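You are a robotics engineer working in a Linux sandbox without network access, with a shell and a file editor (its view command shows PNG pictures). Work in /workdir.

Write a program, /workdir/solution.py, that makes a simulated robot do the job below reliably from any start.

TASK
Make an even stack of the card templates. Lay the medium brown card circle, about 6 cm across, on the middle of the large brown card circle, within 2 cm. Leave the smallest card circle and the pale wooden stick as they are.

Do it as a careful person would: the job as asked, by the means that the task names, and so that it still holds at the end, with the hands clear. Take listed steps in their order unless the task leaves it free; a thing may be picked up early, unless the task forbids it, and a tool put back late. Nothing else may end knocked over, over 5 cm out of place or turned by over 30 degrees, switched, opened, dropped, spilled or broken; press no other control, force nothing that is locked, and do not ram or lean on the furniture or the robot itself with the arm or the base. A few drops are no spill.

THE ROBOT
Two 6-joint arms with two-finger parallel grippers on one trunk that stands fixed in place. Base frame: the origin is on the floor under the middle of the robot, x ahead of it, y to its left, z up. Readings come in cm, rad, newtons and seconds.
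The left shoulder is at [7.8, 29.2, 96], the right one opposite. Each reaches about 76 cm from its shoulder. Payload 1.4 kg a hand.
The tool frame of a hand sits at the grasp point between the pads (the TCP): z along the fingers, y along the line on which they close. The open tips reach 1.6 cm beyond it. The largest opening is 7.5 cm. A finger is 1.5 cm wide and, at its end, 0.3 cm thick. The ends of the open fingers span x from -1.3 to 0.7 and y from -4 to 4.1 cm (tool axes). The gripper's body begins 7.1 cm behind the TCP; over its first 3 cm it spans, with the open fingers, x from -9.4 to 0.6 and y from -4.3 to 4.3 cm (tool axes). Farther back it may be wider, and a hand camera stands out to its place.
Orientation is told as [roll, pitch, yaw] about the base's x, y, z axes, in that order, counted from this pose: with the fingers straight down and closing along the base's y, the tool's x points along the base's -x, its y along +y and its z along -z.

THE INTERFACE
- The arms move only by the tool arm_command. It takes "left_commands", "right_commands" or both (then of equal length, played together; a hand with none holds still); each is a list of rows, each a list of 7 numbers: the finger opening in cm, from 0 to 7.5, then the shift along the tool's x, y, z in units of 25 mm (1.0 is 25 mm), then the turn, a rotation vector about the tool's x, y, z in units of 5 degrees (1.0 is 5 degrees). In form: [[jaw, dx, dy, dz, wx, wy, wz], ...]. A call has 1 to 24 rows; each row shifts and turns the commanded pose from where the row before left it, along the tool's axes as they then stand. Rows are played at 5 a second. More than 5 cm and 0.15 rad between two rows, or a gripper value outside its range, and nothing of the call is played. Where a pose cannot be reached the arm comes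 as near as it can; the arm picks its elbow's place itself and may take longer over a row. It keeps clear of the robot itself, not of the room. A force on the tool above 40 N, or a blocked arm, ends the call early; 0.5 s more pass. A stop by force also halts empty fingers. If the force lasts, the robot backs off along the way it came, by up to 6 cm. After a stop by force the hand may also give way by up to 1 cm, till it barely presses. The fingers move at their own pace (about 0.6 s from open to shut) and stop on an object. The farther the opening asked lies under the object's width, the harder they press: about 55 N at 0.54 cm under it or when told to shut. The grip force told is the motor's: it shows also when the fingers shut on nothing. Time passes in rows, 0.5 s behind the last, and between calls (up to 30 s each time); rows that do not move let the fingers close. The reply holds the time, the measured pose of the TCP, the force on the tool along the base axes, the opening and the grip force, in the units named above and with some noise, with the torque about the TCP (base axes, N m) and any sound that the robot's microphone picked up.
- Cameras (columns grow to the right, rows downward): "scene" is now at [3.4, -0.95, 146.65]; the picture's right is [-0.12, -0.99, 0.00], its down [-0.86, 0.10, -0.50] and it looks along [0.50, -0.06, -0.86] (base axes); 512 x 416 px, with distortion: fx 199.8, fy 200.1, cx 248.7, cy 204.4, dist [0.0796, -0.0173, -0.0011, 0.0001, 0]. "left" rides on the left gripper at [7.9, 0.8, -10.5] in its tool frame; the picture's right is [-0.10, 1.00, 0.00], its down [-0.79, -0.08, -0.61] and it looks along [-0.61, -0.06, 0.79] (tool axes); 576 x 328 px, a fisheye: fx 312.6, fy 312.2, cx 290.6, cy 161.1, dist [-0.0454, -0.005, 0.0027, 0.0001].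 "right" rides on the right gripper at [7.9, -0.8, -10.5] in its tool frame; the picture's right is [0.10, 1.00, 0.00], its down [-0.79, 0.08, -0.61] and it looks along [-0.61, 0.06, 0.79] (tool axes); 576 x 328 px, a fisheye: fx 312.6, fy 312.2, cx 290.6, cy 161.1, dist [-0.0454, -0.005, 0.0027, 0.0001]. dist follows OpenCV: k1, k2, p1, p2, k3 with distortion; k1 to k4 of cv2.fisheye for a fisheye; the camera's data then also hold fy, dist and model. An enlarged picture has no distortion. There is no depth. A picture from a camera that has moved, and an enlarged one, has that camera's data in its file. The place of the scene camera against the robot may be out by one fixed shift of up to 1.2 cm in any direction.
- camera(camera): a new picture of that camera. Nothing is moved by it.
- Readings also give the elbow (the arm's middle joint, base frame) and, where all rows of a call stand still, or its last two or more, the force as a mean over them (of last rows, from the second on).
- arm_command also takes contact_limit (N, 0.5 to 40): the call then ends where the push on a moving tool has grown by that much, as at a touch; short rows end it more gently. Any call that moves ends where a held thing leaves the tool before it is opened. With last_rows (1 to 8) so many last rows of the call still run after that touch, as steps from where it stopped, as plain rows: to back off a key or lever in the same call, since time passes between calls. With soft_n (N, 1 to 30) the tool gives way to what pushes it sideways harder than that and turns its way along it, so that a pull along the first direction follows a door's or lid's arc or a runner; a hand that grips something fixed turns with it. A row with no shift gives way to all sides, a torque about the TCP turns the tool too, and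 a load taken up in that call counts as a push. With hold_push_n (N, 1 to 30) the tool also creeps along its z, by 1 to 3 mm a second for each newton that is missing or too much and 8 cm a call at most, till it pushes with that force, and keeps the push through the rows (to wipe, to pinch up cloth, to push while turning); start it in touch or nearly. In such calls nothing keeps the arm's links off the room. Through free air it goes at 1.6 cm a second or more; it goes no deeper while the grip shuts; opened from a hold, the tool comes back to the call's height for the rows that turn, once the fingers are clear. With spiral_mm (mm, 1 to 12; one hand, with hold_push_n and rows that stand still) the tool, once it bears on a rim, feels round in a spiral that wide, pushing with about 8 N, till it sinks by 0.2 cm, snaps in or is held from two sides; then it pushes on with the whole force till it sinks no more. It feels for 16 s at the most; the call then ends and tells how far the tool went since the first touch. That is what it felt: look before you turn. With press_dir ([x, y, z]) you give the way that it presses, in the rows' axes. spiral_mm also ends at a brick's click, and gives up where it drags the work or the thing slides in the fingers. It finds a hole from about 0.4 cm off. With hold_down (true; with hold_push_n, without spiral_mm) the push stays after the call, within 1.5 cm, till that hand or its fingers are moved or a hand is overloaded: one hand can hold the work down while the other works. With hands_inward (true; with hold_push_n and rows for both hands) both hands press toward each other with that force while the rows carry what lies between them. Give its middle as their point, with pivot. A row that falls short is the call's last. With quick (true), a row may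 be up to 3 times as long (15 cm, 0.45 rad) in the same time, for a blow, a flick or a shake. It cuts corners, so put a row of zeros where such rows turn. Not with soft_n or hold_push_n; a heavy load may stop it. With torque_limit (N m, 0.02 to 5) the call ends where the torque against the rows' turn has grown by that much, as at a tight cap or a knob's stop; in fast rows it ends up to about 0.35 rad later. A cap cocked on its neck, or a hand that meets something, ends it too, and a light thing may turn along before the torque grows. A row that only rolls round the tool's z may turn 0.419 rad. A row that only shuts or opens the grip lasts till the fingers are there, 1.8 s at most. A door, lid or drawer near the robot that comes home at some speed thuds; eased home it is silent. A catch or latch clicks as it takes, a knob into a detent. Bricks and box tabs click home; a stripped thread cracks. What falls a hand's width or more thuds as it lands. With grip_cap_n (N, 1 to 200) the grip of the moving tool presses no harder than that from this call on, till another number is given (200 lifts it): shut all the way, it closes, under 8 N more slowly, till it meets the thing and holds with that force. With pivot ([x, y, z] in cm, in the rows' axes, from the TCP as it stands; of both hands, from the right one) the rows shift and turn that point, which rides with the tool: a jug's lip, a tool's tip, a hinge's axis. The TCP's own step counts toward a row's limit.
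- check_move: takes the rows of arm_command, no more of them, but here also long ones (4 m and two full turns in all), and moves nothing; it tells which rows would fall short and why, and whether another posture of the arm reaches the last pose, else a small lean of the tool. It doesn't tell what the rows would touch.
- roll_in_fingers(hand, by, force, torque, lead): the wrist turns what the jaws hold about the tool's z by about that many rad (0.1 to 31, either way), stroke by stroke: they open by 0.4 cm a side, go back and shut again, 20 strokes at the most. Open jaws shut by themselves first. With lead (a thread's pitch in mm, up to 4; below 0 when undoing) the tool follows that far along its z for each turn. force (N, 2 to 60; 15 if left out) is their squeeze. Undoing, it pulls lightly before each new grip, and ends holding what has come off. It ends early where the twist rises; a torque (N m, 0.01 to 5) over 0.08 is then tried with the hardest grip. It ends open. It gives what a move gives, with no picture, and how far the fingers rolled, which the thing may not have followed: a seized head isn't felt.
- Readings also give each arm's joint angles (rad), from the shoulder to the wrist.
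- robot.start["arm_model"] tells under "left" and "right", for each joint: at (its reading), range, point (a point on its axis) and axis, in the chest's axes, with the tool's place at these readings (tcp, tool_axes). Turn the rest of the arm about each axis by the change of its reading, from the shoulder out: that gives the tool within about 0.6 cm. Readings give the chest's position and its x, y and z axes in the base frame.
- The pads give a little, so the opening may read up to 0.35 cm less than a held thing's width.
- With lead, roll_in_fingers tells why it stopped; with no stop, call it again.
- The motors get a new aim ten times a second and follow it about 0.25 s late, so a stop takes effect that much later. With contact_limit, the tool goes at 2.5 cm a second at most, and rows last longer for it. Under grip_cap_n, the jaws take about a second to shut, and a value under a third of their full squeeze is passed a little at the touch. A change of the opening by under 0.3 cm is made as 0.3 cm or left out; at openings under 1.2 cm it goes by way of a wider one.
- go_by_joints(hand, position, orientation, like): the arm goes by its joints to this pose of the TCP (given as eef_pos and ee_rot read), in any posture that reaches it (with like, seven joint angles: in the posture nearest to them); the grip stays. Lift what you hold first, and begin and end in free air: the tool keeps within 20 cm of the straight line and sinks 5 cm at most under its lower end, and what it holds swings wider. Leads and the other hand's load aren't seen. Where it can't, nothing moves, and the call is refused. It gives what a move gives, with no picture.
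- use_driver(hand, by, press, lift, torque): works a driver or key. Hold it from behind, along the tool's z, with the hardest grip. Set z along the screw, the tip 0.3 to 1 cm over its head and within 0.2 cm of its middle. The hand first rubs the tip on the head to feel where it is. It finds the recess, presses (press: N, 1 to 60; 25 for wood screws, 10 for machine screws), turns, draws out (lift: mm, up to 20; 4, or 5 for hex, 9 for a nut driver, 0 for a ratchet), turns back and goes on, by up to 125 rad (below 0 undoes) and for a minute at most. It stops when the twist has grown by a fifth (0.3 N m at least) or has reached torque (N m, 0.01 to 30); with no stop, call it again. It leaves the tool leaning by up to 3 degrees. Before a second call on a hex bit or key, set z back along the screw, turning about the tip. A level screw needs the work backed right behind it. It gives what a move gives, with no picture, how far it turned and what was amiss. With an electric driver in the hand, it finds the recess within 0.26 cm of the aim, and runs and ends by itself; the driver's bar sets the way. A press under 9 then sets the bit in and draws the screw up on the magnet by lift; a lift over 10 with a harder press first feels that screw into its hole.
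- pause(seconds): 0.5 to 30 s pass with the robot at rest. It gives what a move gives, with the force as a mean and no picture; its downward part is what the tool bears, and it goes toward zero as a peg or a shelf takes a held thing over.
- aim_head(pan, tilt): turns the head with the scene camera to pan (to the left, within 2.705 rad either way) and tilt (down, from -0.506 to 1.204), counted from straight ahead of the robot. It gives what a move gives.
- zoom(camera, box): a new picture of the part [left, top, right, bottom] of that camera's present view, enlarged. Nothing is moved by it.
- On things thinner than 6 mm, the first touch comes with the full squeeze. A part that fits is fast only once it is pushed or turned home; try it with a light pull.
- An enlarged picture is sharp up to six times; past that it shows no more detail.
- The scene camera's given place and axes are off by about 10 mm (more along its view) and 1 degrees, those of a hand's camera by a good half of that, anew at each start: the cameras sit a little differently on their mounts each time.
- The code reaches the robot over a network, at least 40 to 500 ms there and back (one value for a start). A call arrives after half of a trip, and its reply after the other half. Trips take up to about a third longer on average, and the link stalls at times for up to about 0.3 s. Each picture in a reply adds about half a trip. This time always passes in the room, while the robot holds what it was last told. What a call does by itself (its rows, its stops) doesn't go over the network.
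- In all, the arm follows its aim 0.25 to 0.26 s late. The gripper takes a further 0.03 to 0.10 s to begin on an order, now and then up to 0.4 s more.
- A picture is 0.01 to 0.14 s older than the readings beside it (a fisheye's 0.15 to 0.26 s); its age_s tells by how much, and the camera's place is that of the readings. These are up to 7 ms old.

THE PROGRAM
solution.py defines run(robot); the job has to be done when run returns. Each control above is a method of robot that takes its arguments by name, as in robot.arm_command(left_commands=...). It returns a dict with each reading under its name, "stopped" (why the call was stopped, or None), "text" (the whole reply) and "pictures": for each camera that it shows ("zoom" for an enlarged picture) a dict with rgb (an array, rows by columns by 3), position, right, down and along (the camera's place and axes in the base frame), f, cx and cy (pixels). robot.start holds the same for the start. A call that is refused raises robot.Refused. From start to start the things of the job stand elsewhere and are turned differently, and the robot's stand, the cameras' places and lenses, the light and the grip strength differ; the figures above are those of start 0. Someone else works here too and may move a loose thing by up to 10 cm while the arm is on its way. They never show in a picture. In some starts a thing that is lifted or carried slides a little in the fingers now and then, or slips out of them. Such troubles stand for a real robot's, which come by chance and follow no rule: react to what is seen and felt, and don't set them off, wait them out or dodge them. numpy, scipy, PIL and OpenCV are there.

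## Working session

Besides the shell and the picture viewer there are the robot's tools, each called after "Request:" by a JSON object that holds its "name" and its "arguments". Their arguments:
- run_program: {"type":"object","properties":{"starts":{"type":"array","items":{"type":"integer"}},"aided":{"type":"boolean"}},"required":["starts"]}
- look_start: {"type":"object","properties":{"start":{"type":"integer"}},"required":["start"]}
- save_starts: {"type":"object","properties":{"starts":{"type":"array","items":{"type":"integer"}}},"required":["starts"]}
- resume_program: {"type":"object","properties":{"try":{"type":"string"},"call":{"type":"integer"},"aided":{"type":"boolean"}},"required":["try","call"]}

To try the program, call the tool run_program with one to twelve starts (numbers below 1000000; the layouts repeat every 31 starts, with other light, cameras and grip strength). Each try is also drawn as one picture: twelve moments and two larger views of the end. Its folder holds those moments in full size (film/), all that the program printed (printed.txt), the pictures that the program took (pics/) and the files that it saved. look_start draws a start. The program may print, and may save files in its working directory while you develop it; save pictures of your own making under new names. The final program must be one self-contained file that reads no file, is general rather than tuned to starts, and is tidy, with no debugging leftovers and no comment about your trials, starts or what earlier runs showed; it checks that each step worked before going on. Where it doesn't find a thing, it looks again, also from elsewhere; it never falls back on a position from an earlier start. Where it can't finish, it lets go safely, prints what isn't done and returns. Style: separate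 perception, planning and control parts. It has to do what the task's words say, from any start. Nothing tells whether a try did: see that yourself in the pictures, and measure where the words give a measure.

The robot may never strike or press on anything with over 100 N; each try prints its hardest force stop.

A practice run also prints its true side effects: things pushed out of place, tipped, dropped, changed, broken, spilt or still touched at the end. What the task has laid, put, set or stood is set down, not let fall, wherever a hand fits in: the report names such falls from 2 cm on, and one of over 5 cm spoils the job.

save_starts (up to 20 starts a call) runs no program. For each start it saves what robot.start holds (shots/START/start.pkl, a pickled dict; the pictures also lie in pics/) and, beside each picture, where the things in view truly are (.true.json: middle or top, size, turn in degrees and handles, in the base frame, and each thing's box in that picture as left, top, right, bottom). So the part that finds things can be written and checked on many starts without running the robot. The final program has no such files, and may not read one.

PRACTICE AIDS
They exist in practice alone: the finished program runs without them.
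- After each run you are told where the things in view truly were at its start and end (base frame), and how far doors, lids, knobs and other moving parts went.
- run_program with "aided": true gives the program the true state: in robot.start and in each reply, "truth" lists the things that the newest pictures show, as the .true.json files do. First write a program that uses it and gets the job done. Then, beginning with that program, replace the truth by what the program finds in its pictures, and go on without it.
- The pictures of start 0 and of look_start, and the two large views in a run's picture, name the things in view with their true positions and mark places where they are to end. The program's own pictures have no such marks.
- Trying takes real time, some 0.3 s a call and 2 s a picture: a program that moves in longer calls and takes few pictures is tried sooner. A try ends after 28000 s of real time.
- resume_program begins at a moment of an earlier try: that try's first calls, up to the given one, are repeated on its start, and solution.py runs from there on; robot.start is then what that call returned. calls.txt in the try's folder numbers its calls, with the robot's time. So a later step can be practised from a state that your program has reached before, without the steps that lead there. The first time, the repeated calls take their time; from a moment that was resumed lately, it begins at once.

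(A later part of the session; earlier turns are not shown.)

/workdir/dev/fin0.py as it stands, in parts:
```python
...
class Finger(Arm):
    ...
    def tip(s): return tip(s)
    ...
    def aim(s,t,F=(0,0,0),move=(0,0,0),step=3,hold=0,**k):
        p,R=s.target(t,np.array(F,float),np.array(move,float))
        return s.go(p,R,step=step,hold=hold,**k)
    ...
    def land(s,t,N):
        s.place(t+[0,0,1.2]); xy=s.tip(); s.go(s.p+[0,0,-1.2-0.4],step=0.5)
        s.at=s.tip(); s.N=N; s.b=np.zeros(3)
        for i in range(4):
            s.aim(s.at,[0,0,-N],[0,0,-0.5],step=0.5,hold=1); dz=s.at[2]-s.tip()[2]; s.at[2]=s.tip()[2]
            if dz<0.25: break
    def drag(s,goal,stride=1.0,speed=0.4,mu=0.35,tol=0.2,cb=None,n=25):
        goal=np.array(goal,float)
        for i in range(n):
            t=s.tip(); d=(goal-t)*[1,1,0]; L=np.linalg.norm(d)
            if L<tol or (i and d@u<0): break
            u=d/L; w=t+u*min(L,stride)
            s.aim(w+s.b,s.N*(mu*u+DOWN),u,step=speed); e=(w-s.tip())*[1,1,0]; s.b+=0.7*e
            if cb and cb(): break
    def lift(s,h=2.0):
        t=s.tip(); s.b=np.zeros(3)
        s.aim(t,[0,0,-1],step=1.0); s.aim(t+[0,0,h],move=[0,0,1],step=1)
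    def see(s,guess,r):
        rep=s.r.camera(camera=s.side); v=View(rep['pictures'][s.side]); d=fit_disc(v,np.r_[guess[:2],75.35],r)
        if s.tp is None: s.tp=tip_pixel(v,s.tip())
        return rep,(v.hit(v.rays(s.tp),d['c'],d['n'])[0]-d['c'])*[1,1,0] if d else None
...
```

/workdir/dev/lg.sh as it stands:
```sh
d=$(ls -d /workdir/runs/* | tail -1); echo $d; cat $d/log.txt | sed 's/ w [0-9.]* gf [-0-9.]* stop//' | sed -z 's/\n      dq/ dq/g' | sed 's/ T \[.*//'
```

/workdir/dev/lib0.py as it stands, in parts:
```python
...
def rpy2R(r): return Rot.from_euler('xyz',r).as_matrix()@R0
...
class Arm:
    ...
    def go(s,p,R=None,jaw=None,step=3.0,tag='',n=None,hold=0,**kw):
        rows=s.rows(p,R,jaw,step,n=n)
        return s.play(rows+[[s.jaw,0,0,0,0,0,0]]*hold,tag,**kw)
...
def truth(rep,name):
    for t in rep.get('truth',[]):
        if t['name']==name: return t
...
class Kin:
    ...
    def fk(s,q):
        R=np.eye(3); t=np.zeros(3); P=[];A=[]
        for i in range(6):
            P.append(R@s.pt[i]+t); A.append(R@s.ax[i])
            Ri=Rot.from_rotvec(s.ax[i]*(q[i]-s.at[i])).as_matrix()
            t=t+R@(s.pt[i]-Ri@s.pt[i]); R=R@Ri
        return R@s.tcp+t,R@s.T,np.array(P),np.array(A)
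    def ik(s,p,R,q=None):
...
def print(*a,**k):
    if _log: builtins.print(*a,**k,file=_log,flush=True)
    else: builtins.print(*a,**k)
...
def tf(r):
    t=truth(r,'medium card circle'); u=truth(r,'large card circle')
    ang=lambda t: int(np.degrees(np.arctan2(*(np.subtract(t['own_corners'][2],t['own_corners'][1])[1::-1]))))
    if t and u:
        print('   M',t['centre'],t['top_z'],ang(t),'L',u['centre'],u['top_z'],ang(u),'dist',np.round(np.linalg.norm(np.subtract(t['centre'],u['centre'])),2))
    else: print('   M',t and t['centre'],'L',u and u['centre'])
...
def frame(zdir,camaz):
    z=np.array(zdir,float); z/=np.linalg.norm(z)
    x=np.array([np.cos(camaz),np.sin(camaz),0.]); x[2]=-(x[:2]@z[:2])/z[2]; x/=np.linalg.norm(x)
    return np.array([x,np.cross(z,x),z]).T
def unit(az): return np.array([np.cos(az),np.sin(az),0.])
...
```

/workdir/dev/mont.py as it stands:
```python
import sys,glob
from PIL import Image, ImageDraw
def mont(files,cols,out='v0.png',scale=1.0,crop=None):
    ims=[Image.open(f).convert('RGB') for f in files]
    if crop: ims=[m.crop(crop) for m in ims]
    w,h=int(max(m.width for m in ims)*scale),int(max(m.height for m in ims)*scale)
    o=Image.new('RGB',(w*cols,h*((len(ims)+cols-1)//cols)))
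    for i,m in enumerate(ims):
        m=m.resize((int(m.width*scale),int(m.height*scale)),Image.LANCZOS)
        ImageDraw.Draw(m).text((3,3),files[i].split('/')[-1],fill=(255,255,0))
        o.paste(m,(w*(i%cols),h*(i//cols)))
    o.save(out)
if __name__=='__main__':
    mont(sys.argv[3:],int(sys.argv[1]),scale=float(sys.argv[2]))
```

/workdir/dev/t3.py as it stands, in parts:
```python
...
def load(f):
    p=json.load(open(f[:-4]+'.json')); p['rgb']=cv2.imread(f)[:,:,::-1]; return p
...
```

View /workdir/start0/pics/000_scene.png

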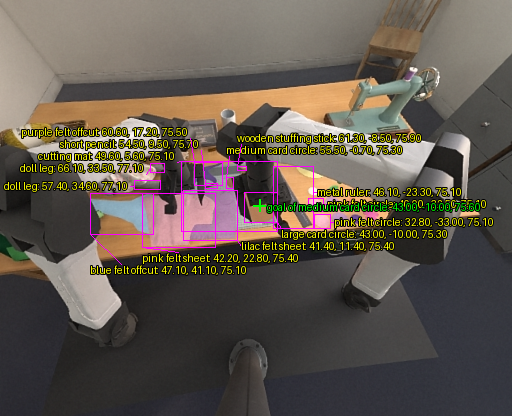

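```bash
cd /workdir; bash dev/lg.sh; ls runs/013_start9 runs/013_start9/film; ls runs/013_start9/pics | head -20; cat shots/9/pics/*scene*.true.json | head -c 3000
```

```text
/workdir/runs/013_start9
e 2.5 N 4 fast 0 tries 2 rel [-2.44  0.14] Fz [6.7, -2.2, 2.4] Lmoved 1.4   M [45.8, 0.9, 75.3] 75.3 1 L [36.9, -5.8, 75.3] 75.3 0 dist 11.14
reset   M [49.1, 3.3, 75.3] 75.3 1 L [37.7, -5.0, 75.3] 75.3 0 dist 14.1
e 2.5 N 4 fast 1 tries 1 rel [-2.49  0.17] Fz [8.4, -1.9, 4.2] Lmoved 1.6   M [45.5, 0.5, 75.3] 75.4 1 L [36.4, -6.0, 75.3] 75.3 0 dist 11.18
reset   M [49.0, 3.2, 75.3] 75.3 1 L [37.9, -5.1, 75.3] 75.3 -1 dist 13.86
e 2.5 N 7 fast 0 tries 3 rel [-2.33 -0.14] Fz [5.5, -1.1, 6.7] Lmoved 1.1   M [46.1, 0.8, 75.3] 75.4 3 L [37.0, -5.8, 75.3] 75.3 -1 dist 11.24
reset   M [49.1, 3.3, 75.3] 75.3 3 L [37.9, -5.1, 75.3] 75.3 -1 dist 14.0
e 2.5 N 7 fast 1 tries 3 rel [-2.52 -0.12] Fz [8.0, -1.4, 6.3] Lmoved 1.8   M [45.4, 0.6, 75.3] 75.4 6 L [36.5, -6.2, 75.3] 75.3 -1 dist 11.2
reset   M [49.0, 3.0, 75.3] 75.3 5 L [37.7, -5.2, 75.3] 75.3 -1 dist 13.96
e 2.8 N 7 fast 0 tries 2 rel [-2.79 -0.07] Fz [4.9, 0.0, 5.9] Lmoved 1.2   M [46.0, 0.4, 75.3] 75.4 6 L [36.7, -5.9, 75.3] 75.3 -3 dist 11.23
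reset   M [49.3, 2.7, 75.3] 75.3 5 L [37.8, -5.5, 75.3] 75.3 -3 dist 14.12
e 2.8 N 11 fast 0 tries 3 rel [-2.8   0.09] Fz [0.1, 0.5, 9.5] Lmoved 0.0   M [46.1, -0.1, 75.4] 75.4 6 L [37.8, -5.5, 75.3] 75.3 -3 dist 9.9
e 2.0 N 7 fast 0 tries 1 rel [-2.03 -0.06] Fz [3.2, 2.2, 6.8] Lmoved 1.2   M [46.1, 0.0, 75.3] 75.4 6 L [36.8, -6.2, 75.3] 75.3 -4 dist 11.18
reset   M [49.6, 2.2, 75.3] 75.3 6 L [37.9, -5.4, 75.3] 75.3 -4 dist 13.95
e 2.0 N 4 fast 1 tries 1 rel [-1.89 -0.19] Fz [7.7, -2.6, 3.5] Lmoved 1.8   M [45.9, -0.4, 75.3] 75.3 7 L [36.4, -6.4, 75.3] 75.3 -5 dist 11.24
reset   M [49.4, 1.8, 75.3] 75.3 6 L [38.0, -5.3, 75.3] 75.3 -5 dist 13.43
e 0 N 4 fast 1 tries 3 rel [-0.01  0.01] Fz [1.3, 1.4, 5.1] Lmoved 1.7   M [46.2, -0.6, 75.3] 75.3 6 L [36.5, -6.2, 75.3] 75.3 -6 dist 11.2
reset   M [50.0, 1.7, 75.3] 75.3 5 L [37.9, -5.4, 75.3] 75.3 -6 dist 14.03
runs/013_start9:
calls.txt
film
film.png
log.txt
pics
printed.txt
rec.pkl
solution.py

runs/013_start9/film:
00_0s.png
01_23s.png
02_52s.png
03_74s.png
04_97s.png
05_121s.png
06_160s.png
07_200s.png
08_250s.png
09_311s.png
10_406s.png
11_489s.png
000_left.json
000_left.png
000_right.json
000_right.png
000_scene.json
000_scene.png
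010_left.json
010_left.png
019_left.json
019_left.png
027_left.json
027_left.png
030_left.json
030_left.png
036_left.json
036_left.png
058_left.json
058_left.png
063_left.json
063_left.png
{"time_s": 0.0, "things": [{"name": "medium card circle", "centre": [50.5, 4.3, 75.3], "corners": [[52.7, 2.2, 75.3], [52.7, 6.5, 75.3], [48.3, 6.5, 75.3], [48.3, 2.2, 75.3]], "top_z": 75.3, "own_corners": [[48.3, 6.5, 75.3], [48.3, 2.2, 75.3], [52.7, 2.2, 75.3], [52.7, 6.5, 75.3]], "lies_open": 1.0, "box": [195, 227, 211, 241]}, {"name": "large card circle", "centre": [38.0, -5.0, 75.3], "corners": [[44.1, 0.4, 75.3], [32.6, 1.0, 75.3], [31.9, -10.4, 75.3], [43.4, -11.1, 75.3]], "top_z": 75.3, "own_corners": [[32.3, 0.7, 75.3], [32.3, -10.7, 75.3], [43.7, -10.7, 75.3], [43.7, 0.7, 75.3]], "lies_open": 1.0, "box": [211, 240, 257, 282]}, {"name": "wooden stuffing stick", "centre": [53.2, -9.1, 75.9], "size": [11.9, 1.5, 1.2], "yaw": 168.0, "tilt": 0, "foot_top_z": [75.2, 76.5]}, {"name": "small card circle", "centre": [54.6, -1.1, 75.3], "corners": [[55.9, -2.5, 75.3], [55.9, 0.3, 75.3], [53.2, 0.3, 75.3], [53.2, -2.5, 75.3]], "top_z": 75.3, "own_corners": [[53.2, 0.3, 75.3], [53.2, -2.5, 75.3], [55.9, -2.5, 75.3], [55.9, 0.3, 75.3]], "lies_open": 1.0}, {"name": "lilac felt sheet", "centre": [36.4, 16.4, 75.4], "corners": [[44.8, 29.8, 75.4], [26.8, 27.4, 75.3], [24.7, 5.8, 75.1], [45.6, 3.3, 75.4]], "top_z": 75.6, "own_corners": [[26.8, 27.4, 75.3], [24.7, 5.8, 75.1], [45.6, 3.3, 75.4], [44.8, 29.8, 75.4]], "lies_open": 1.0, "box": [143, 245, 210, 318]}, {"name": "pink felt sheet", "centre": [37.2, 27.8, 75.4], "corners": [[47.0, 42.1, 75.2], [25.7, 36.0, 75.1], [31.6, 14.4, 75.5], [42.2, 13.6, 75.5]], "top_z": 75.8, "own_corners": [[25.7, 36.0, 75.1], [24.6, 22.8, 75.1], [44.0, 15.4,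 75.5], [47.0, 42.1, 75.2]], "lies_open": 1.0, "box": [89, 254, 183, 335]}, {"name": "cutting mat", "centre": [44.6, 10.6, 75.1], "size": [45.9, 33.4, 0.3], "yaw": -90.0, "tilt": 0, "foot_top_z": [75.0, 75.3], "box": [118, 208, 257, 297]}, {"name": "short pencil", "centre": [49.5, 14.5, 75.7], "size": [6.6, 0.9, 0.7], "yaw": -78.0, "tilt": 0, "foot_top_z": [75.3, 76.0], "box": [167, 238, 185, 247]}, {"name": "purple felt offcut", "centre": [55.6, 22.2, 75.5], "corners": [[62.5, 8.7, 75.4], [55.2, 35.2, 75.3], [52.3, 32.8, 75.4], [50.4, 12.1, 75.4]], "top_z": 75.9, "own_corners": [[52.3, 32.8, 75.4], [50.4, 12.1, 75.4], [62.5, 8.7, 75.4], [55.2, 35.2, 75.3]], "lies_open": 1.0, "box": [133, 212, 191, 250]}, {"name": "metal ruler", "centre": [41.1, -18.3, 75.1], "size": [31.0, 4.0, 0.2], "yaw": 14.0, "tilt": 0, "foot_top_z": [75.0, 75.2], "box": [267, 240, 297, 282]}, {"name": "pink felt circle", "centre": [27.8, -28.0, 75.1], "corners": [[30.2, -26.2, 75.1], [26.0, -25.6, 75.1], [25.4, -29.8, 75.1], [29.6, -30.4, 75.1]], "top_z": 75.1, "own_corners": [[25.7, -25.9, 75.1], [25.7, -30.1, 75.1], [29.9, -30.1, 75.1], [29.9, -25.9, 75.1]], "lies_open": 1.0, "box": [297, 262, 316, 279]}, {"name": "drawing compass", "centre": [60.1, 24.9, 75.7], "size": [10.5, 2.5, 0.9], "yaw": -90.0, "tilt": 1, "foot_top_z": [75.1, 76.2]}, {"name": "pink felt circle", "centre": [35.0, -27.5,
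```

```bash
cd /workdir; python3 - <<'E'
import json,glob,numpy as np
for n in range(16):
    T={}
    for f in glob.glob(f'shots/{n}/pics/*.true.json'):
        for t in json.load(open(f))['things']: T.setdefault(t['name'],t)
    L=np.array(T['large card circle']['centre']); s=T.get('wooden stuffing stick')
    m=L+[12.5,9.3,0]
    print(n,L[:2],'stick',s and (np.round(np.array(s['centre'])-L,1),s['yaw'],s['tilt']),'dL',round(np.hypot(m[0]-6,m[1]-30),1),'dR',round(np.hypot(m[0]-6,m[1]+30),1))
E
python3 dev/mont.py 2 1.0 runs/013_start9/pics/027_left.png runs/013_start9/pics/030_left.png $(ls runs/013_start9/pics/2*_left.png | sed -n '6,9p')
```

```text
0 [ 43. -10.] stick (array([18.3,  1.5,  0.6]), 71.0, 0) dL 58.2 dR 57.5
1 [ 33. -15.] stick (array([21.2,  5.2,  0.6]), 89.0, 0) dL 53.2 dR 46.4
2 [38.  0.] stick (array([10.2, -0.7,  0.6]), -97.0, 0) dL 49.1 dR 59.4
3 [33. -5.] stick (array([19.1, -1.2,  0.6]), 3.0, 0) dL 47.1 dR 52.3
4 [ 33. -15.] stick (array([17.8, -3.8,  0.6]), 6.0, 0) dL 53.2 dR 46.4
5 [ 33. -10.] stick (array([17.2, -2.8,  0.6]), 165.0, 0) dL 50.0 dR 49.2
6 [43. -5.] stick (array([14.5, -1.8,  0.6]), 37.0, 0) dL 55.8 dR 60.2
7 [ 33. -15.] stick (array([15. ,  1.2,  0.6]), -163.0, 10) dL 53.2 dR 46.4
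8 [38.  0.] stick (array([16. ,  1.3,  0.6]), -136.0, 2) dL 49.1 dR 59.4
9 [38. -5.] stick (array([15.2, -4.1,  0.6]), 168.0, 0) dL 51.4 dR 56.2
10 [38. -5.] stick (array([17.1,  1.5,  0.6]), 42.0, 11) dL 51.4 dR 56.2
11 [38. -5.] stick (array([13.5, -2. ,  0.6]), -131.0, 0) dL 51.4 dR 56.2
12 [33.  0.] stick (array([14.5, -3.5,  0.6]), 14.0, 0) dL 44.6 dR 55.7
13 [33. -5.] stick (array([21. , -2.9,  0.6]), 95.0, 0) dL 47.1 dR 52.3
14 [ 33. -10.] stick (array([15. , -4.5,  0.6]), -13.0, 0) dL 50.0 dR 49.2
15 [ 33. -10.] stick (array([16.4, -5. ,  0.6]), 1.0, 0) dL 50.0 dR 49.2
```

View /workdir/v0.png

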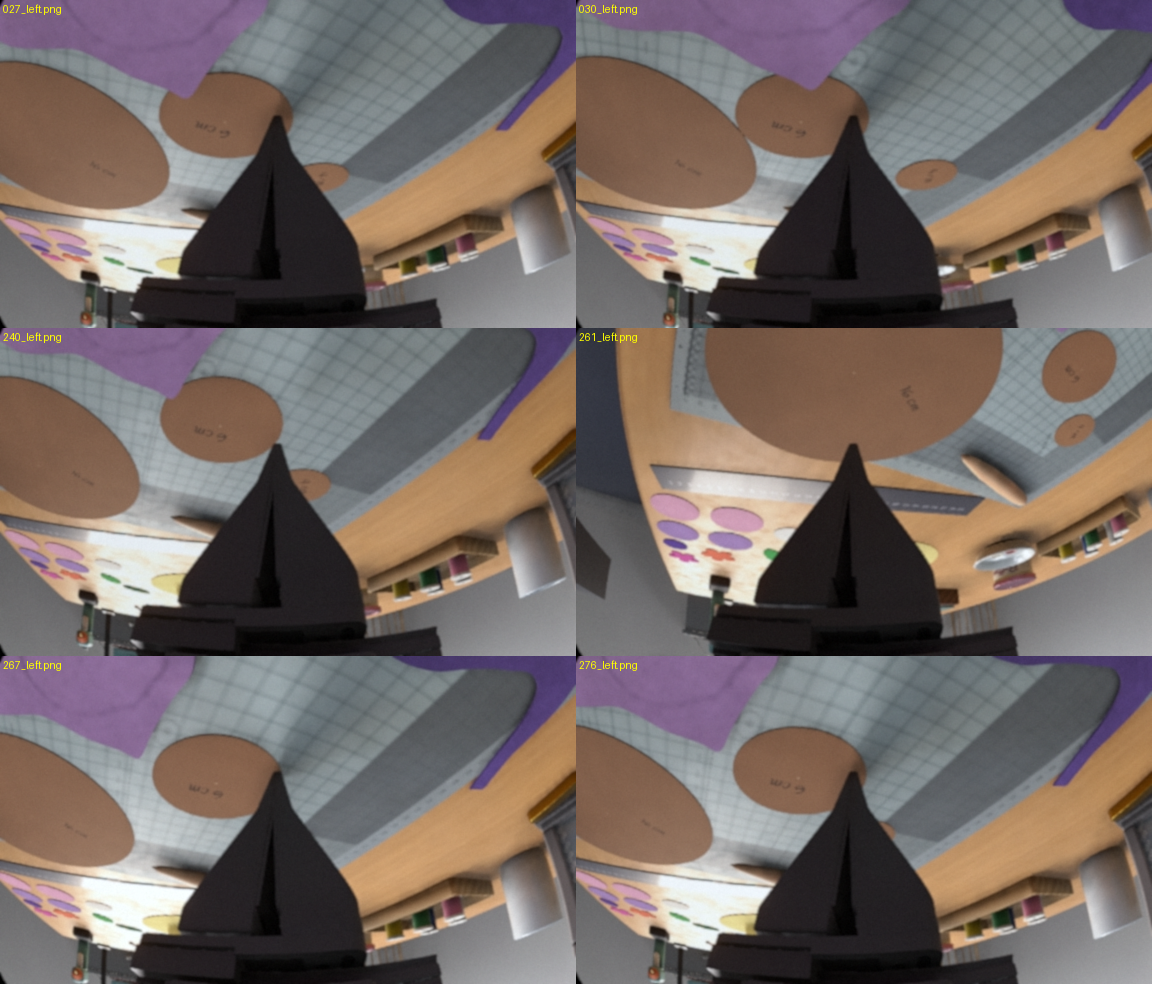

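```bash
cd /workdir; cat > dev/e2.py <<'E'
def ML(rep):
    return np.array(truth(rep,'medium card circle')['centre']),np.array(truth(rep,'large card circle')['centre'])
def run(robot):
    h=Finger(robot,'right'); s=Finger(robot,'left')
    h.go([28,-30,98]); 
    s.go([30,30,100]); m,L=ML(robot.camera(camera='scene')); L0=L.copy()
    u=(L-m)*[1,1,0]; u/=np.linalg.norm(u); azu=np.arctan2(u[1],u[0])
    az=np.arctan2(m[1]-30,m[0]-6)
    s.Rd=frame(DOWN+unit(az)*np.tan(np.radians(20))+u*np.tan(np.radians(10)),azu-np.pi/2)
    s.aim(m+[0,0,8],jaw=0); off=np.zeros(3)
    for e,N in [(e,N) for N in (9,11.5,14) for e in (2.8,2.5,2.1)]+[(2.8,7),(2.8,17),(2.4,17),(2.0,17),(2.8,7)]:
        u=(L-m)*[1,1,0]; u/=np.linalg.norm(u)
        for k in range(4):
            want=-min(e,2.0)*u if (k==0 and not off.any()) else -e*u
            s.land(m+want+off,2.5); rep,rel=s.see(m,3.1); m,L=ML(rep); off+=want-rel
            if np.linalg.norm(rel+e*u)<0.2: break
            s.lift()
        s.N=N; t0=s.tip(); gap=np.linalg.norm(L-m)-11.15
        s.aim(t0,[0,0,-N],step=0.5)
        s.drag(t0+u*(gap-0.7))
        rep,rel=s.see(m+u*(gap-1),3.1); m1,L1=ML(rep); F=s.last['left_ft_force']
        s.drag(t0+u*(gap+1.2),stride=2.0)
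        rep=robot.camera(camera='left'); m,L=ML(rep)
        print('e',e,'N',N,'tries',k+1,'rel',np.round([rel@u,np.cross(u,rel)[2]],2),'F',F,s.last['left_ft_force'],'Lmoved',np.round(np.linalg.norm(L-L1),1),end=''); tf(rep)
        s.N=3; s.b*=0; s.drag(s.tip()-u*(14.5-np.linalg.norm(L-m)),stride=2.5,tol=0.5); s.lift()
        rep=robot.camera(camera='left'); m,L=ML(rep)
        if np.linalg.norm(L-L0)>1.5:
            d=(L0-L)*[1,1,0]; s.land(m+off,2.5); s.drag(s.tip()+d,stride=2.5,tol=0.5); s.lift()
            s.land(L+off,2.5); s.drag(s.tip()+d,stride=2.5,tol=0.5); s.lift(5)
            rep=robot.camera(camera='left'); m,L=ML(rep)
    pickle.dump(REC,open('rec.pkl','wb'))
E
cat dev/lib0.py dev/per0.py dev/fin0.py dev/e2.py > solution.py
```

```text
(no output)
```

Request:
{"name": "run_program", "arguments": {"starts": [9,14], "aided": true}}

```text
start 9: the program crashed; ended at 768 s after 489 calls; force stops 75, the hardest at 42 N; side effects: pencil stub was pushed out of place; cutting mat was pushed out of place; template was pushed out of place; template was pushed out of place; felt lilac was pushed out of place; felt purple was pushed out of place; picture: runs/014_start9/film.png
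truly, at the start (base frame, cm): medium card circle middle [50.5, 4.3, 75.3], its own corners [[48.3, 6.5, 75.3], [48.3, 2.2, 75.3], [52.7, 2.2, 75.3], [52.7, 6.5, 75.3]], 100% lying open; large card circle middle [38.0, -5.0, 75.3], its own corners [[32.3, 0.7, 75.3], [32.3, -10.7, 75.3], [43.7, -10.7, 75.3], [43.7, 0.7, 75.3]], 100% lying open; wooden stuffing stick middle [53.2, -9.1, 75.9], turned 168.0 degrees; small card circle middle [54.6, -1.1, 75.3], its own corners [[53.2, 0.3, 75.3], [53.2, -2.5, 75.3], [55.9, -2.5, 75.3], [55.9, 0.3, 75.3]], 100% lying open; lilac felt sheet middle [36.4, 16.4, 75.4], its own corners [[26.8, 27.4, 75.3], [24.7, 5.8, 75.1], [45.6, 3.3, 75.4], [44.8, 29.8, 75.4]], 100% lying open; pink felt sheet middle [37.2, 27.8, 75.4], its own corners [[25.7, 36.0, 75.1], [24.6, 22.8, 75.1], [44.0, 15.4, 75.5], [47.0, 42.1, 75.2]], 100% lying open; cutting mat middle [44.6, 10.6, 75.1], turned -90.0 degrees; short pencil middle [49.5, 14.5, 75.7], turned -78.0 degrees; purple felt offcut middle [55.6, 22.2, 75.5], its own corners [[52.3, 32.8, 75.4], [50.4, 12.1, 75.4], [62.5, 8.7, 75.4], [55.2, 35.2, 75.3]], 100% lying open; metal ruler middle [41.1, -18.3, 75.1], turned 14.0 degrees; pink felt circle middle [27.8, -28.0, 75.1], its own corners [[25.7, -25.9, 75.1], [25.7, -30.1, 75.1], [29.9, -30.1, 75.1], [29.9, -25.9, 75.1]], 100% lying open; drawing compass middle [60.1, 24.9, 75.7], turned -90.0 degrees; pink felt circle middle [35.0, -27.5, 75.1], its own corners [[32.9, -25.4, 75.1], [32.9, -29.6, 75.1], [37.1, -29.6, 75.1], [37.1, -25.4, 75.1]], 100% lying open; doll leg middle [52.4, 39.6, 77.1], turned to -0.0 degrees (shut -12.0, open 85.0); small white felt dot middle [41.5, -28.5, 75.1], its own corners [[40.1, -27.1, 75.1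], [40.1, -29.9, 75.1], [42.9, -29.9, 75.1], [42.9, -27.1, 75.1]], 100% lying open; blue felt offcut middle [42.1, 46.1, 75.1], its own corners [[32.7, 41.6, 75.1], [30.5, 36.8, 75.1], [48.6, 38.7, 75.1], [49.7, 64.1, 75.1]], 100% lying open
truly, at the end (base frame, cm): medium card circle middle [63.0, -1.7, 75.3], its own corners [[60.0, -2.1, 75.4], [63.4, -4.8, 75.3], [66.0, -1.4, 75.3], [62.6, 1.3, 75.4]], 100% lying open; large card circle middle [51.7, -8.3, 75.3], its own corners [[45.2, -3.5, 75.3], [46.9, -14.8, 75.3], [58.3, -13.1, 75.3], [56.5, -1.8, 75.3]], 100% lying open; wooden stuffing stick middle [66.7, -8.8, 75.9], turned 179.0 degrees; small card circle middle [68.0, -0.5, 75.3], its own corners [[66.4, 0.5, 75.3], [67.0, -2.1, 75.3], [69.7, -1.5, 75.3], [69.1, 1.2, 75.3]], 100% lying open; thread spool middle [79.3, -5.5, 77.3], turned -90.0 degrees; thread spool middle [79.3, -10.5, 77.3], turned -90.0 degrees; wooden spool tray middle [81.5, -11.0, 76.1], turned -88.0 degrees; thread spool middle [83.7, -7.7, 77.3], turned -90.0 degrees; thread spool middle [79.3, -15.5, 77.3], turned -90.0 degrees; thread spool middle [83.7, -12.7, 77.3], turned -90.0 degrees; pencil pot middle [84.0, 3.5, 79.5], turned -90.0 degrees; button middle [71.7, -21.3, 75.9], turned -60.0 degrees; button middle [69.3, -21.3, 75.9], turned -30.0 degrees; button dish middle [70.5, -22.0, 76.2], turned -90.0 degrees; button middle [70.5, -23.4, 75.9], turned -90.0 degrees; pink felt circle middle [27.8, -28.0, 75.1], its own corners [[25.7, -25.9, 75.1], [25.7, -30.1, 75.1], [29.9, -30.1, 75.1], [29.9, -25.9, 75.1]], 100% lying open
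truly, parts that move: doll leg turns from -12 (shut) to 85 (open) degrees: -0 at the start, -0 to -0 on the way, -0 at the end
Traceback (most recent call last):
  File "solution.py", line 236, in run
    s.land(m+want+off,2.5); rep,rel=s.see(m,3.1); m,L=ML(rep); off+=want-rel
                                                                    ~~~~^~~~
TypeError: unsupported operand type(s) for -: 'float' and 'NoneType'

start 14: the program crashed; ended at 727 s after 442 calls; force stops 4, the hardest at 43 N; side effects: cutting mat was pushed out of place; pencil stub was pushed out of place; template was pushed out of place; template was pushed out of place; felt lilac was pushed out of place; felt purple was pushed out of place; picture: runs/014_start14/film.png
truly, at the start (base frame, cm): medium card circle middle [45.5, -0.7, 75.3], its own corners [[43.3, 1.5, 75.3], [43.3, -2.8, 75.3], [47.7, -2.8, 75.3], [47.7, 1.5, 75.3]], 100% lying open; large card circle middle [33.0, -10.0, 75.3], its own corners [[27.3, -4.3, 75.3], [27.3, -15.7, 75.3], [38.7, -15.7, 75.3], [38.7, -4.3, 75.3]], 100% lying open; wooden stuffing stick middle [48.0, -14.5, 75.9], turned -13.0 degrees; small card circle middle [49.6, -6.1, 75.3], its own corners [[48.2, -4.7, 75.3], [48.2, -7.5, 75.3], [50.9, -7.5, 75.3], [50.9, -4.7, 75.3]], 100% lying open; metal ruler middle [36.1, -23.3, 75.1], turned 14.0 degrees; lilac felt sheet middle [31.4, 11.4, 75.4], its own corners [[21.8, 22.4, 75.3], [19.7, 0.8, 75.1], [40.6, -1.7, 75.4], [39.8, 24.8, 75.4]], 100% lying open; pink felt sheet middle [32.2, 22.8, 75.4], its own corners [[20.7, 31.0, 75.1], [19.6, 17.8, 75.1], [39.0, 10.4, 75.5], [42.0, 37.1, 75.2]], 100% lying open; pink felt circle middle [30.0, -32.5, 75.1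], its own corners [[27.9, -30.4, 75.1], [27.9, -34.6, 75.1], [32.1, -34.6, 75.1], [32.1, -30.4, 75.1]], 100% lying open; small white felt dot middle [36.5, -33.5, 75.1], its own corners [[35.1, -32.1, 75.1], [35.1, -34.9, 75.1], [37.9, -34.9, 75.1], [37.9, -32.1, 75.1]], 100% lying open; cutting mat middle [39.6, 5.6, 75.1], turned -90.0 degrees; short pencil middle [44.5, 9.5, 75.7], turned -78.0 degrees; pink felt circle middle [22.8, -33.0, 75.1], its own corners [[20.7, -30.9, 75.1], [20.7, -35.1, 75.1], [24.9, -35.1, 75.1], [24.9, -30.9, 75.1]], 100% lying open; lilac felt circle middle [30.0, -39.5, 75.1], its own corners [[27.9, -37.4, 75.1], [27.9, -41.6, 75.1], [32.1, -41.6, 75.1], [32.1, -37.4, 75.1]], 100% lying open; purple felt offcut middle [50.6, 17.2, 75.5], its own corners [[47.3, 27.8, 75.4], [45.4, 7.1, 75.4], [57.5, 3.7, 75.4], [50.2, 30.2, 75.3]], 100% lying open; light felt leaf middle [36.5, -42.1, 75.1], its own corners [[35.1, -39.5, 75.1], [35.8, -43.4, 75.1], [37.8, -44.5, 75.1], [37.2, -40.6, 75.1]], 100% lying open; doll bonnet middle [51.0, -37.4, 75.8], its own corners [[45.6, -31.6, 75.1], [45.6, -43.4, 75.1], [56.4, -43.4, 75.1], [56.4, -31.6, 75.1]], 94% lying open
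truly, at the end (base frame, cm): medium card circle middle [53.2, -9.7, 75.3], its own corners [[50.4, -8.5, 75.3], [52.0, -12.5, 75.3], [56.0, -10.9, 75.3], [54.4, -6.9, 75.3]], 100% lying open; large card circle middle [41.6, -13.1, 75.3], its own corners [[35.9, -7.4, 75.3], [35.9, -18.8, 75.3], [47.4, -18.8, 75.3], [47.3, -7.3, 75.3]], 100% lying open; wooden stuffing stick middle [55.2, -16.7, 75.9], turned -12.0 degrees; pencil pot middle [79.0, -1.5, 79.5], turned -90.0 degrees; thread spool middle [74.3, -10.5, 77.3], turned -90.0 degrees; framed magnet board middle [71.7, 12.7, 81.4], turned -98.0 degrees; lilac felt sheet middle [59.4, 2.9, 76.0], its own corners [[46.0, 8.6, 75.4], [54.0, -11.6, 75.5], [73.6, -4.4, 76.4], [60.4, 17.5, 75.4]], 99% lying open; glass chess rook middle [66.1, 13.4, 77.5], turned -90.0 degrees; purple felt offcut middle [61.0, 12.4, 77.3], its own corners [[53.3, 20.2, 76.8], [61.5, 1.6, 77.6], [68.4, 1.6, 75.1], [54.5, 23.5, 75.4]], 100% lying open; thread spool middle [74.3, -15.5, 77.3], turned -90.0 degrees; thread spool middle [78.7, -12.7, 77.3], turned -90.0 degrees; dome magnet middle [70.6, 16.1, 79.1], turned -98.0 degrees; pink felt circle middle [30.0, -32.5, 75.1], its own corners [[27.9, -30.4, 75.1], [27.9, -34.6, 75.1], [32.1, -34.6, 75.1], [32.1, -30.4, 75.1]], 100% lying open; pink felt circle middle [22.8, -33.0, 75.1], its own corners [[20.7, -30.9, 75.1], [20.7, -35.1, 75.1], [24.9, -35.1, 75.1], [24.9, -30.9, 75.1]], 100% lying open; wooden spool tray middle [76.5, -16.0, 76.1], turned -88.0 degrees; small white felt dot middle [36.5, -33.5, 75.1], its own corners [[35.1, -32.1, 75.1], [35.1, -34.9, 75.1], [37.9, -34.9, 75.1], [37.9, -32.1, 75.1]], 100% lying open
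truly, parts that move: doll leg turns from -12 (shut) to 85 (open) degrees: -0 at the start, -0 to -0 on the way, -0 at the end
Traceback (most recent call last):
  File "solution.py", line 236, in run
    s.land(m+want+off,2.5); rep,rel=s.see(m,3.1); m,L=ML(rep); off+=want-rel
                                                                    ~~~~^~~~
TypeError: unsupported operand type(s) for -: 'float' and 'NoneType'
```

```bash
cd /workdir; for d in runs/014_start9 runs/014_start14; do echo $d; grep -v '^ *t ' $d/log.txt | grep -v '^ *$' | cut -c1-200 | head -24; grep '^ *t ' $d/log.txt | head -3 | cut -c1-200; done
```

```text
runs/014_start9
e 2.8 N 9 tries 3 rel [-2.81 -0.  ] F [3.9, 3.6, 8.7] [8.0, 0.3, 8.4] Lmoved 0.0   M [46.2, 1.2, 75.4] 75.4 5 L [38.0, -5.0, 75.3] 75.3 0 dist 10.28
e 2.5 N 9 tries 4 rel [-1.98 -1.29] F [-8.2, 8.6, 11.0] [3.4, 1.9, 8.0] Lmoved 0.1   M [47.6, 0.5, 75.4] 75.4 14 L [37.9, -5.1, 75.3] 75.3 0 dist 11.2
e 2.1 N 9 tries 1 rel [-2.14 -0.13] F [6.4, 1.4, 7.8] [7.0, -0.4, 7.8] Lmoved 1.1   M [46.5, 0.3, 75.3] 75.4 14 L [37.0, -5.7, 75.3] 75.3 0 dist 11.24
e 2.8 N 11.5 tries 3 rel [-2.81 -0.1 ] F [6.9, 1.0, 10.9] [7.5, 0.6, 10.8] Lmoved 0.9   M [45.8, -0.1, 75.4] 75.4 18 L [36.4, -6.1, 75.3] 75.3 -1 dist 11.15
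e 2.5 N 11.5 tries 1 rel [-2.64 -0.07] F [7.6, 1.5, 9.4] [7.4, 1.4, 9.5] Lmoved 0.0   M [46.3, 0.3, 75.4] 75.4 18 L [37.7, -5.1, 75.3] 75.3 -1 dist 10.16
e 2.1 N 11.5 tries 2 rel [-2.07  0.1 ] F [9.8, 0.6, 9.8] [9.2, 1.9, 9.3] Lmoved 0.0   M [46.5, 0.5, 75.4] 75.4 20 L [37.7, -5.1, 75.3] 75.3 -1 dist 10.43
e 2.8 N 14 tries 4 rel [-2.96  0.13] F [6.8, 2.6, 13.1] [2.7, 4.9, 11.9] Lmoved 0.7   M [46.3, 0.8, 75.4] 75.4 30 L [37.1, -5.5, 75.3] 75.3 -2 dist 11.15
e 2.5 N 14 tries 2 rel [-2.61  0.07] F [7.6, 3.0, 12.5] [6.8, 2.0, 12.4] Lmoved 0.0   M [45.7, 0.4, 75.4] 75.4 36 L [37.1, -5.5, 75.3] 75.3 -2 dist 10.43
e 2.1 N 14 tries 1 rel [-2.15  0.09] F [4.7, 4.0, 13.0] [7.9, 2.1, 13.0] Lmoved 0.0   M [45.4, 0.2, 75.4] 75.4 35 L [37.1, -5.5, 75.3] 75.3 -2 dist 10.07
e 2.8 N 7 tries 2 rel [-2.86  0.15] F [1.4, 2.0, 6.1] [1.8, 4.6, 8.1] Lmoved 0.9   M [45.5, 0.5, 75.3] 75.4 35 L [36.4, -6.1, 75.3] 75.3 -2 dist 11.24
e 2.8 N 17 tries 1 rel [-2.91 -0.12] F [2.8, 4.9, 15.4] [8.0, 4.6, 16.3] Lmoved 0.0   M [46.4, 0.8, 75.4] 75.4 40 L [37.5, -5.0, 75.3] 75.3 -3 dist 10.62
   SHORT 
   SHORT 
   SHORT 
   SHORT 
   SHORT 
   SHORT 
   SHORT 
   SHORT 
   SHORT 
   SHORT : [7.11, -30.0, 122.42]|left joints allow a turn about the tool's z of: [0.0, 0.0]|the left forearm leant on something, up to 7 N|
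   SHORT : [7.11, -30.0, 122.42]|left joints allow a turn about the tool's z of: [0.0, -2.443]|the left forearm leant on something, up to 8 N|
   SHORT : [7.11, -30.0, 122.42]|left joints allow a turn about the tool's z of: [0.0, -2.443]|
   SHORT : [7.11, -30.0, 122.42]|left joints allow a turn about the tool's z of: [0.0, -2.443]|
 t 482.7 cmd [37.74  8.03 70.75] pos [48.7, 2.33, 76.88] rot [0.047, -0.358, -0.932] F [3.0, -1.2, 2.0] w 0.0 gf 36.2 stop stopped in row 11 (left hand): the arm w
 t 494.8 cmd [34.92  9.24 70.12] pos [50.02, 1.31, 75.99] rot [0.361, -0.8, -1.082] F [-2.3, 1.4, 2.5] w 0.0 gf 35.5 stop stopped in row 4 (left hand): the arm wa
 t 501.2 cmd [34.02  9.46 71.4 ] pos [51.42, 1.37, 75.98] rot [0.733, -0.811, -1.34] F [0.4, -0.4, 1.4] w 0.0 gf 35.9 stop stopped in row 2 (left hand): the force 
runs/014_start14
e 2.8 N 9 tries 3 rel [-2.86  0.08] F [7.1, 1.0, 8.8] [6.6, -0.6, 6.9] Lmoved 0.0   M [41.0, -4.2, 75.4] 75.4 3 L [33.0, -10.0, 75.3] 75.3 0 dist 9.88
e 2.5 N 9 tries 1 rel [-2.4   0.11] F [6.0, 0.6, 8.2] [1.0, 5.2, 7.6] Lmoved 0.6   M [41.7, -4.0, 75.3] 75.4 12 L [32.5, -10.4, 75.3] 75.3 0 dist 11.21
e 2.1 N 9 tries 3 rel [-2.11 -0.08] F [6.8, 0.8, 8.7] [7.0, -0.1, 8.3] Lmoved 0.9   M [41.1, -4.6, 75.3] 75.4 16 L [31.8, -10.9, 75.3] 75.3 0 dist 11.23
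e 2.8 N 11.5 tries 3 rel [-2.83 -0.11] F [6.0, 2.4, 10.4] [6.0, 0.5, 11.2] Lmoved 0.0   M [40.5, -5.3, 75.4] 75.4 17 L [31.8, -10.9, 75.3] 75.3 0 dist 10.35
e 2.5 N 11.5 tries 1 rel [-2.34 -0.03] F [5.8, 1.8, 10.7] [7.3, -0.1, 10.2] Lmoved 0.4   M [40.9, -5.2, 75.3] 75.4 21 L [31.5, -11.1, 75.3] 75.3 -1 dist 11.1
e 2.1 N 11.5 tries 1 rel [-2.22 -0.11] F [1.3, 5.1, 11.8] [1.7, 8.0, 12.9] Lmoved 0.4   M [41.6, -4.5, 75.3] 75.4 24 L [32.3, -10.5, 75.3] 75.3 -2 dist 11.07
e 2.8 N 14 tries 1 rel [-2.7   0.06] F [4.3, 4.1, 13.8] [7.4, 0.6, 13.1] Lmoved 0.0   M [41.3, -5.2, 75.4] 75.4 24 L [32.3, -10.5, 75.3] 75.3 -2 dist 10.45
e 2.5 N 14 tries 1 rel [-2.45 -0.07] F [7.5, 1.8, 13.2] [7.7, 1.3, 13.4] Lmoved 0.6   M [41.3, -5.2, 75.3] 75.4 18 L [31.8, -10.8, 75.3] 75.3 -2 dist 11.03
e 2.1 N 14 tries 3 rel [-2.02 -0.2 ] F [8.9, 1.7, 13.6] [6.1, 3.0, 12.9] Lmoved 0.1   M [41.1, -5.6, 75.4] 75.4 18 L [31.7, -10.8, 75.3] 75.3 -2 dist 10.74
e 2.8 N 7 tries 1 rel [-2.87 -0.16] F [7.5, -2.6, 6.9] [-2.1, 3.9, 7.5] Lmoved 0.0   M [41.8, -4.8, 75.4] 75.4 18 L [33.2, -10.1, 75.3] 75.3 -1 dist 10.1
   SHORT 
   SHORT 
   SHORT 
   SHORT 
   SHORT 
   SHORT 
   SHORT 
   SHORT : [7.08, -29.99, 122.39]|left joints allow a turn about the tool's z of: [0.0, -2.269]|the left forearm leant on something, up to 4 N|
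   SHORT : [7.08, -29.99, 122.39]|left joints allow a turn about the tool's z of: [0.0, 0.0]|
   SHORT : [7.08, -29.99, 122.39]|left joints allow a turn about the tool's z of: [0.0, 0.0]|
   SHORT : [7.08, -29.99, 122.39]|left joints allow a turn about the tool's z of: [0.0, 0.0]|
   SHORT : [7.08, -29.99, 122.39]|left joints allow a turn about the tool's z of: [0.0, 0.0]|
   SHORT : [7.08, -29.99, 122.39]|left joints allow a turn about the tool's z of: [0.0, -2.269]|the left forearm leant on something, up to 5 N|
   SHORT : [7.08, -29.99, 122.39]|left joints allow a turn about the tool's z of: [0.0, 0.0]|
 t 519.6 cmd [34.32  1.6  70.69] pos [45.07, -3.44, 77.0] rot [0.005, -0.37, -0.948] F [2.1, -1.4, 2.1] w 0.0 gf 42.9 stop stopped in row 8 (left hand): the arm wa
 t 530.8 cmd [33.33  3.62 69.94] pos [46.74, -5.05, 76.42] rot [0.228, -0.764, -1.011] F [0.1, -0.1, 3.8] w 0.0 gf 43.3 stop stopped in row 4 (left hand): the arm wa
 t 538.8 cmd [33.03  4.39 71.08] pos [47.88, -5.94, 76.11] rot [0.572, -0.866, -1.276] F [-0.5, -0.1, 3.0] w 0.0 gf 42.8 stop stopped in row 7 (left hand): the force 
```

```bash
cd /workdir; ls runs/014_start9/film; grep -n '' runs/014_start9/calls.txt | sed -n '365,392p' | cut -c1-150; ls runs/014_start9/pics | grep png | tail -12; grep '^ *t ' runs/014_start9/log.txt | head -2
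```

```text
00_0s.png
01_31s.png
02_54s.png
03_91s.png
04_135s.png
05_188s.png
06_235s.png
07_325s.png
08_448s.png
09_589s.png
10_656s.png
11_768s.png
365:365 492.8 s arm_command
366:366 494.8 s arm_command
367:367 500.2 s arm_command
368:368 501.2 s arm_command
369:369 505.8 s arm_command
370:370 511.1 s arm_command
371:371 516.5 s arm_command
372:372 518.7 s arm_command
373:373 521.6 s arm_command
374:374 525.9 s arm_command
375:375 530.6 s arm_command
376:376 531.5 s arm_command
377:377 532.5 s arm_command
378:378 533.5 s arm_command
379:379 534.6 s arm_command
380:380 535.6 s arm_command
381:381 536.4 s arm_command
382:382 537.9 s arm_command
383:383 538.9 s arm_command
384:384 539.8 s arm_command
385:385 540.8 s arm_command
386:386 541.9 s arm_command
387:387 542.9 s arm_command
388:388 544.0 s arm_command
389:389 544.1 s camera
390:390 546.5 s arm_command
391:391 547.9 s arm_command
392:392 548.7 s arm_command
350_left.png
368_left.png
374_left.png
381_left.png
384_left.png
390_left.png
397_left.png
404_left.png
435_left.png
465_left.png
535_left.png
541_left.png
 t 482.7 cmd [37.74  8.03 70.75] pos [48.7, 2.33, 76.88] rot [0.047, -0.358, -0.932] F [3.0, -1.2, 2.0] w 0.0 gf 36.2 stop stopped in row 11 (left hand): the arm w
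 t 494.8 cmd [34.92  9.24 70.12] pos [50.02, 1.31, 75.99] rot [0.361, -0.8, -1.082] F [-2.3, 1.4, 2.5] w 0.0 gf 35.5 stop stopped in row 4 (left hand): the arm wa
```

```bash
cd /workdir; grep -n '' runs/014_start9/calls.txt | sed -n '335,364p' | cut -c1-150 | tr '\n' ';'; cd runs/014_start9/pics; python3 /workdir/dev/mont.py 2 1.0 $(ls *_left.png | tail -10 | head -6); mv v0.png /workdir/v0.png
```

```text
335:335 442.3 s arm_command;336:336 443.4 s arm_command;337:337 444.4 s arm_command;338:338 445.9 s arm_command;339:339 446.0 s camera;340:340 447.9 s arm_command;341:341 448.1 s camera;342:342 453.6 s arm_command;343:343 455.6 s arm_command;344:344 457.2 s arm_command;345:345 458.2 s arm_command;346:346 459.7 s arm_command;347:347 459.8 s camera;348:348 460.9 s arm_command;349:349 461.9 s arm_command;350:350 463.0 s arm_command;351:351 464.4 s arm_command;352:352 465.8 s arm_command;353:353 467.1 s arm_command;354:354 467.2 s camera;355:355 470.7 s arm_command;356:356 474.0 s arm_command;357:357 475.2 s arm_command;358:358 476.4 s arm_command;359:359 477.5 s arm_command;360:360 477.6 s camera;361:361 479.4 s arm_command;362:362 482.7 s arm_command;363:363 488.1 s arm_command;364:364 491.2 s arm_command;
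```

View /workdir/v0.png

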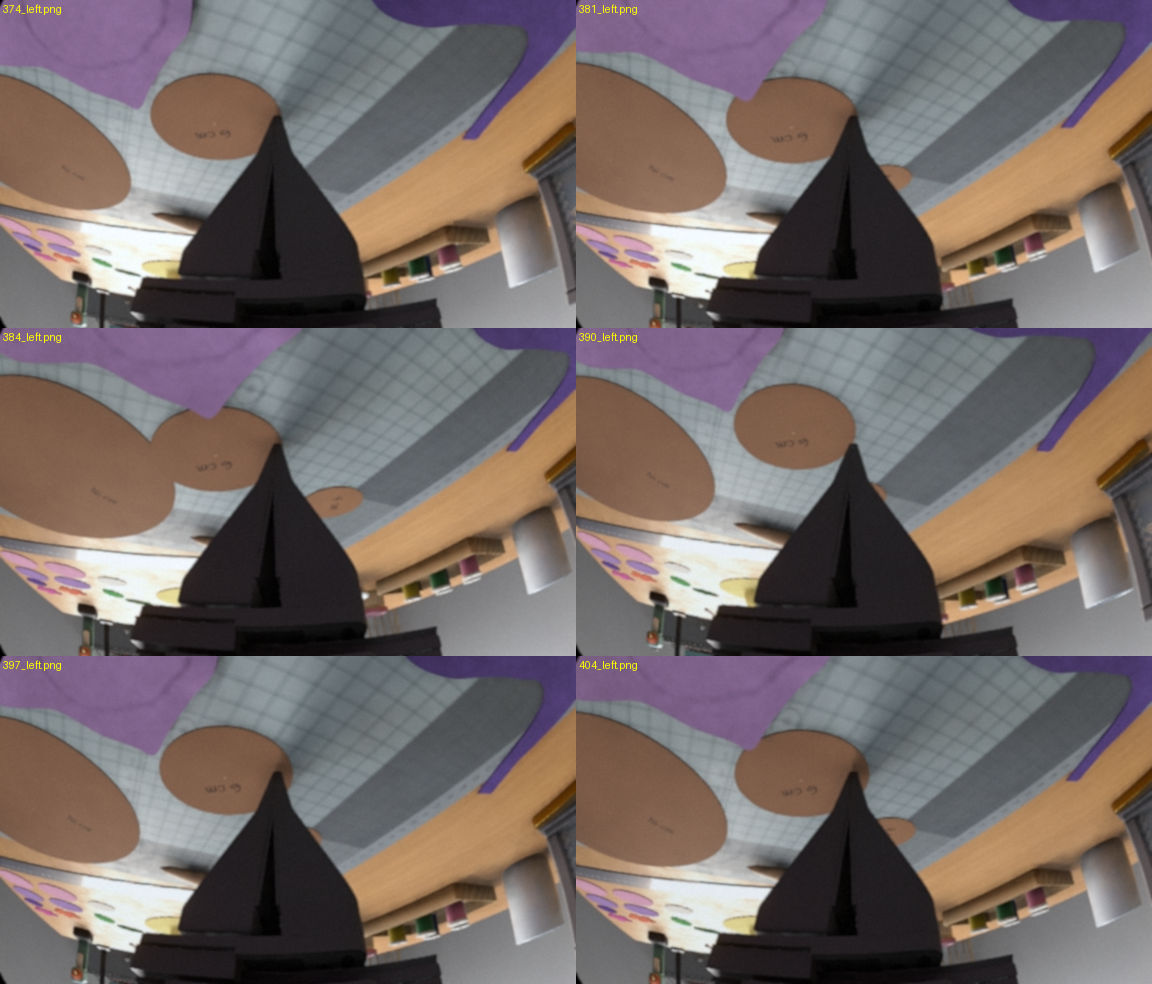

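```bash
cd /workdir; cat > dev/t4.py <<'E'
import sys; sys.path.insert(0,'dev')
exec(open('dev/lib0.py').read())
st=pickle.load(open('shots/9/start.pkl','rb')); k=Kin(st,'left')
print(k.rng.T, st['arm_model']['left']['range'])
REC=[r for r in pickle.load(open('runs/013_start9/rec.pkl','rb')) if r[0]=='left']
D=[];T=[];E=[]
for side,p,R,l in REC:
    q=np.array(l['left_joint angles'])[k.idx]; pm=np.array(l['left_eef_pos']); Rm=rpy2R(l['left_ee_rot'])
    p0,R0_,P,A=k.fk(q); E.append(np.r_[pm-p0,Rot.from_matrix(Rm@R0_.T).as_rotvec()*57.3])
    qc,e,_=k.ik(p-(pm-p0),R@Rm.T@R0_,q)
    J=np.vstack([np.cross(A,p0-P).T/100,A.T])
    T.append(J.T@np.r_[l['left_ft_force'],l['left_torque']]); D.append(qc-q)
D=np.array(D);T=np.array(T);E=np.array(E)
print('fk err',E.mean(0),E.std(0))
for j in range(6):
    a=np.polyfit(D[:,j],T[:,j],1); r=T[:,j]-np.polyval(a,D[:,j]); print(j,a,'res Nm',r.std().round(3),'range dq',D[:,j].min().round(3),D[:,j].max().round(3))
print(REC[50][3])
E
python3 dev/t4.py
```

```text
[[-2.58 -1.54  0.03 -1.54  0.03 -2.06]
 [ 3.02  2.06  3.05  1.54  3.11  2.06]] [[-2.58309, 3.01942], [-1.53589, 2.05949], [0.0, 0.0], [0.03491, 3.05433], [-1.53589, 1.53589], [0.03491, 3.10669], [-2.05949, 2.05949]]
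fk err [-0.01  0.   -0.02  0.01 -0.    0.02] [0.03 0.03 0.03 0.05 0.06 0.06]
0 [-64.57  -0.31] res Nm 0.358 range dq -0.021 0.028
1 [-47.28  -0.56] res Nm 1.168 range dq -0.033 0.069
2 [-67.96   0.34] res Nm 1.398 range dq -0.034 0.064
3 [-18.18   0.17] res Nm 1.155 range dq -0.022 0.156
4 [-11.62  -0.08] res Nm 0.114 range dq -0.089 0.021
5 [-12.69  -0.06] res Nm 0.097 range dq -0.024 0.024
{'left_eef_pos': [50.11, 4.13, 76.98], 'left_ee_rot': [-0.036, -0.326, -0.925], 'left_ft_force': [1.6, -1.9, 1.3], 'left_torque': [0.06, 0.0, 0.04], 'left_grip_width': 0.0, 'left_grasp_force': 35.8, 'left_joint angles': [0.51, 1.021, 0.0, 1.136, 0.698, 1.408, -0.396], 'left_elbow': [27.38, 18.01, 109.81], "left joints allow a turn about the tool's z of": [1.571, -2.443]}
```

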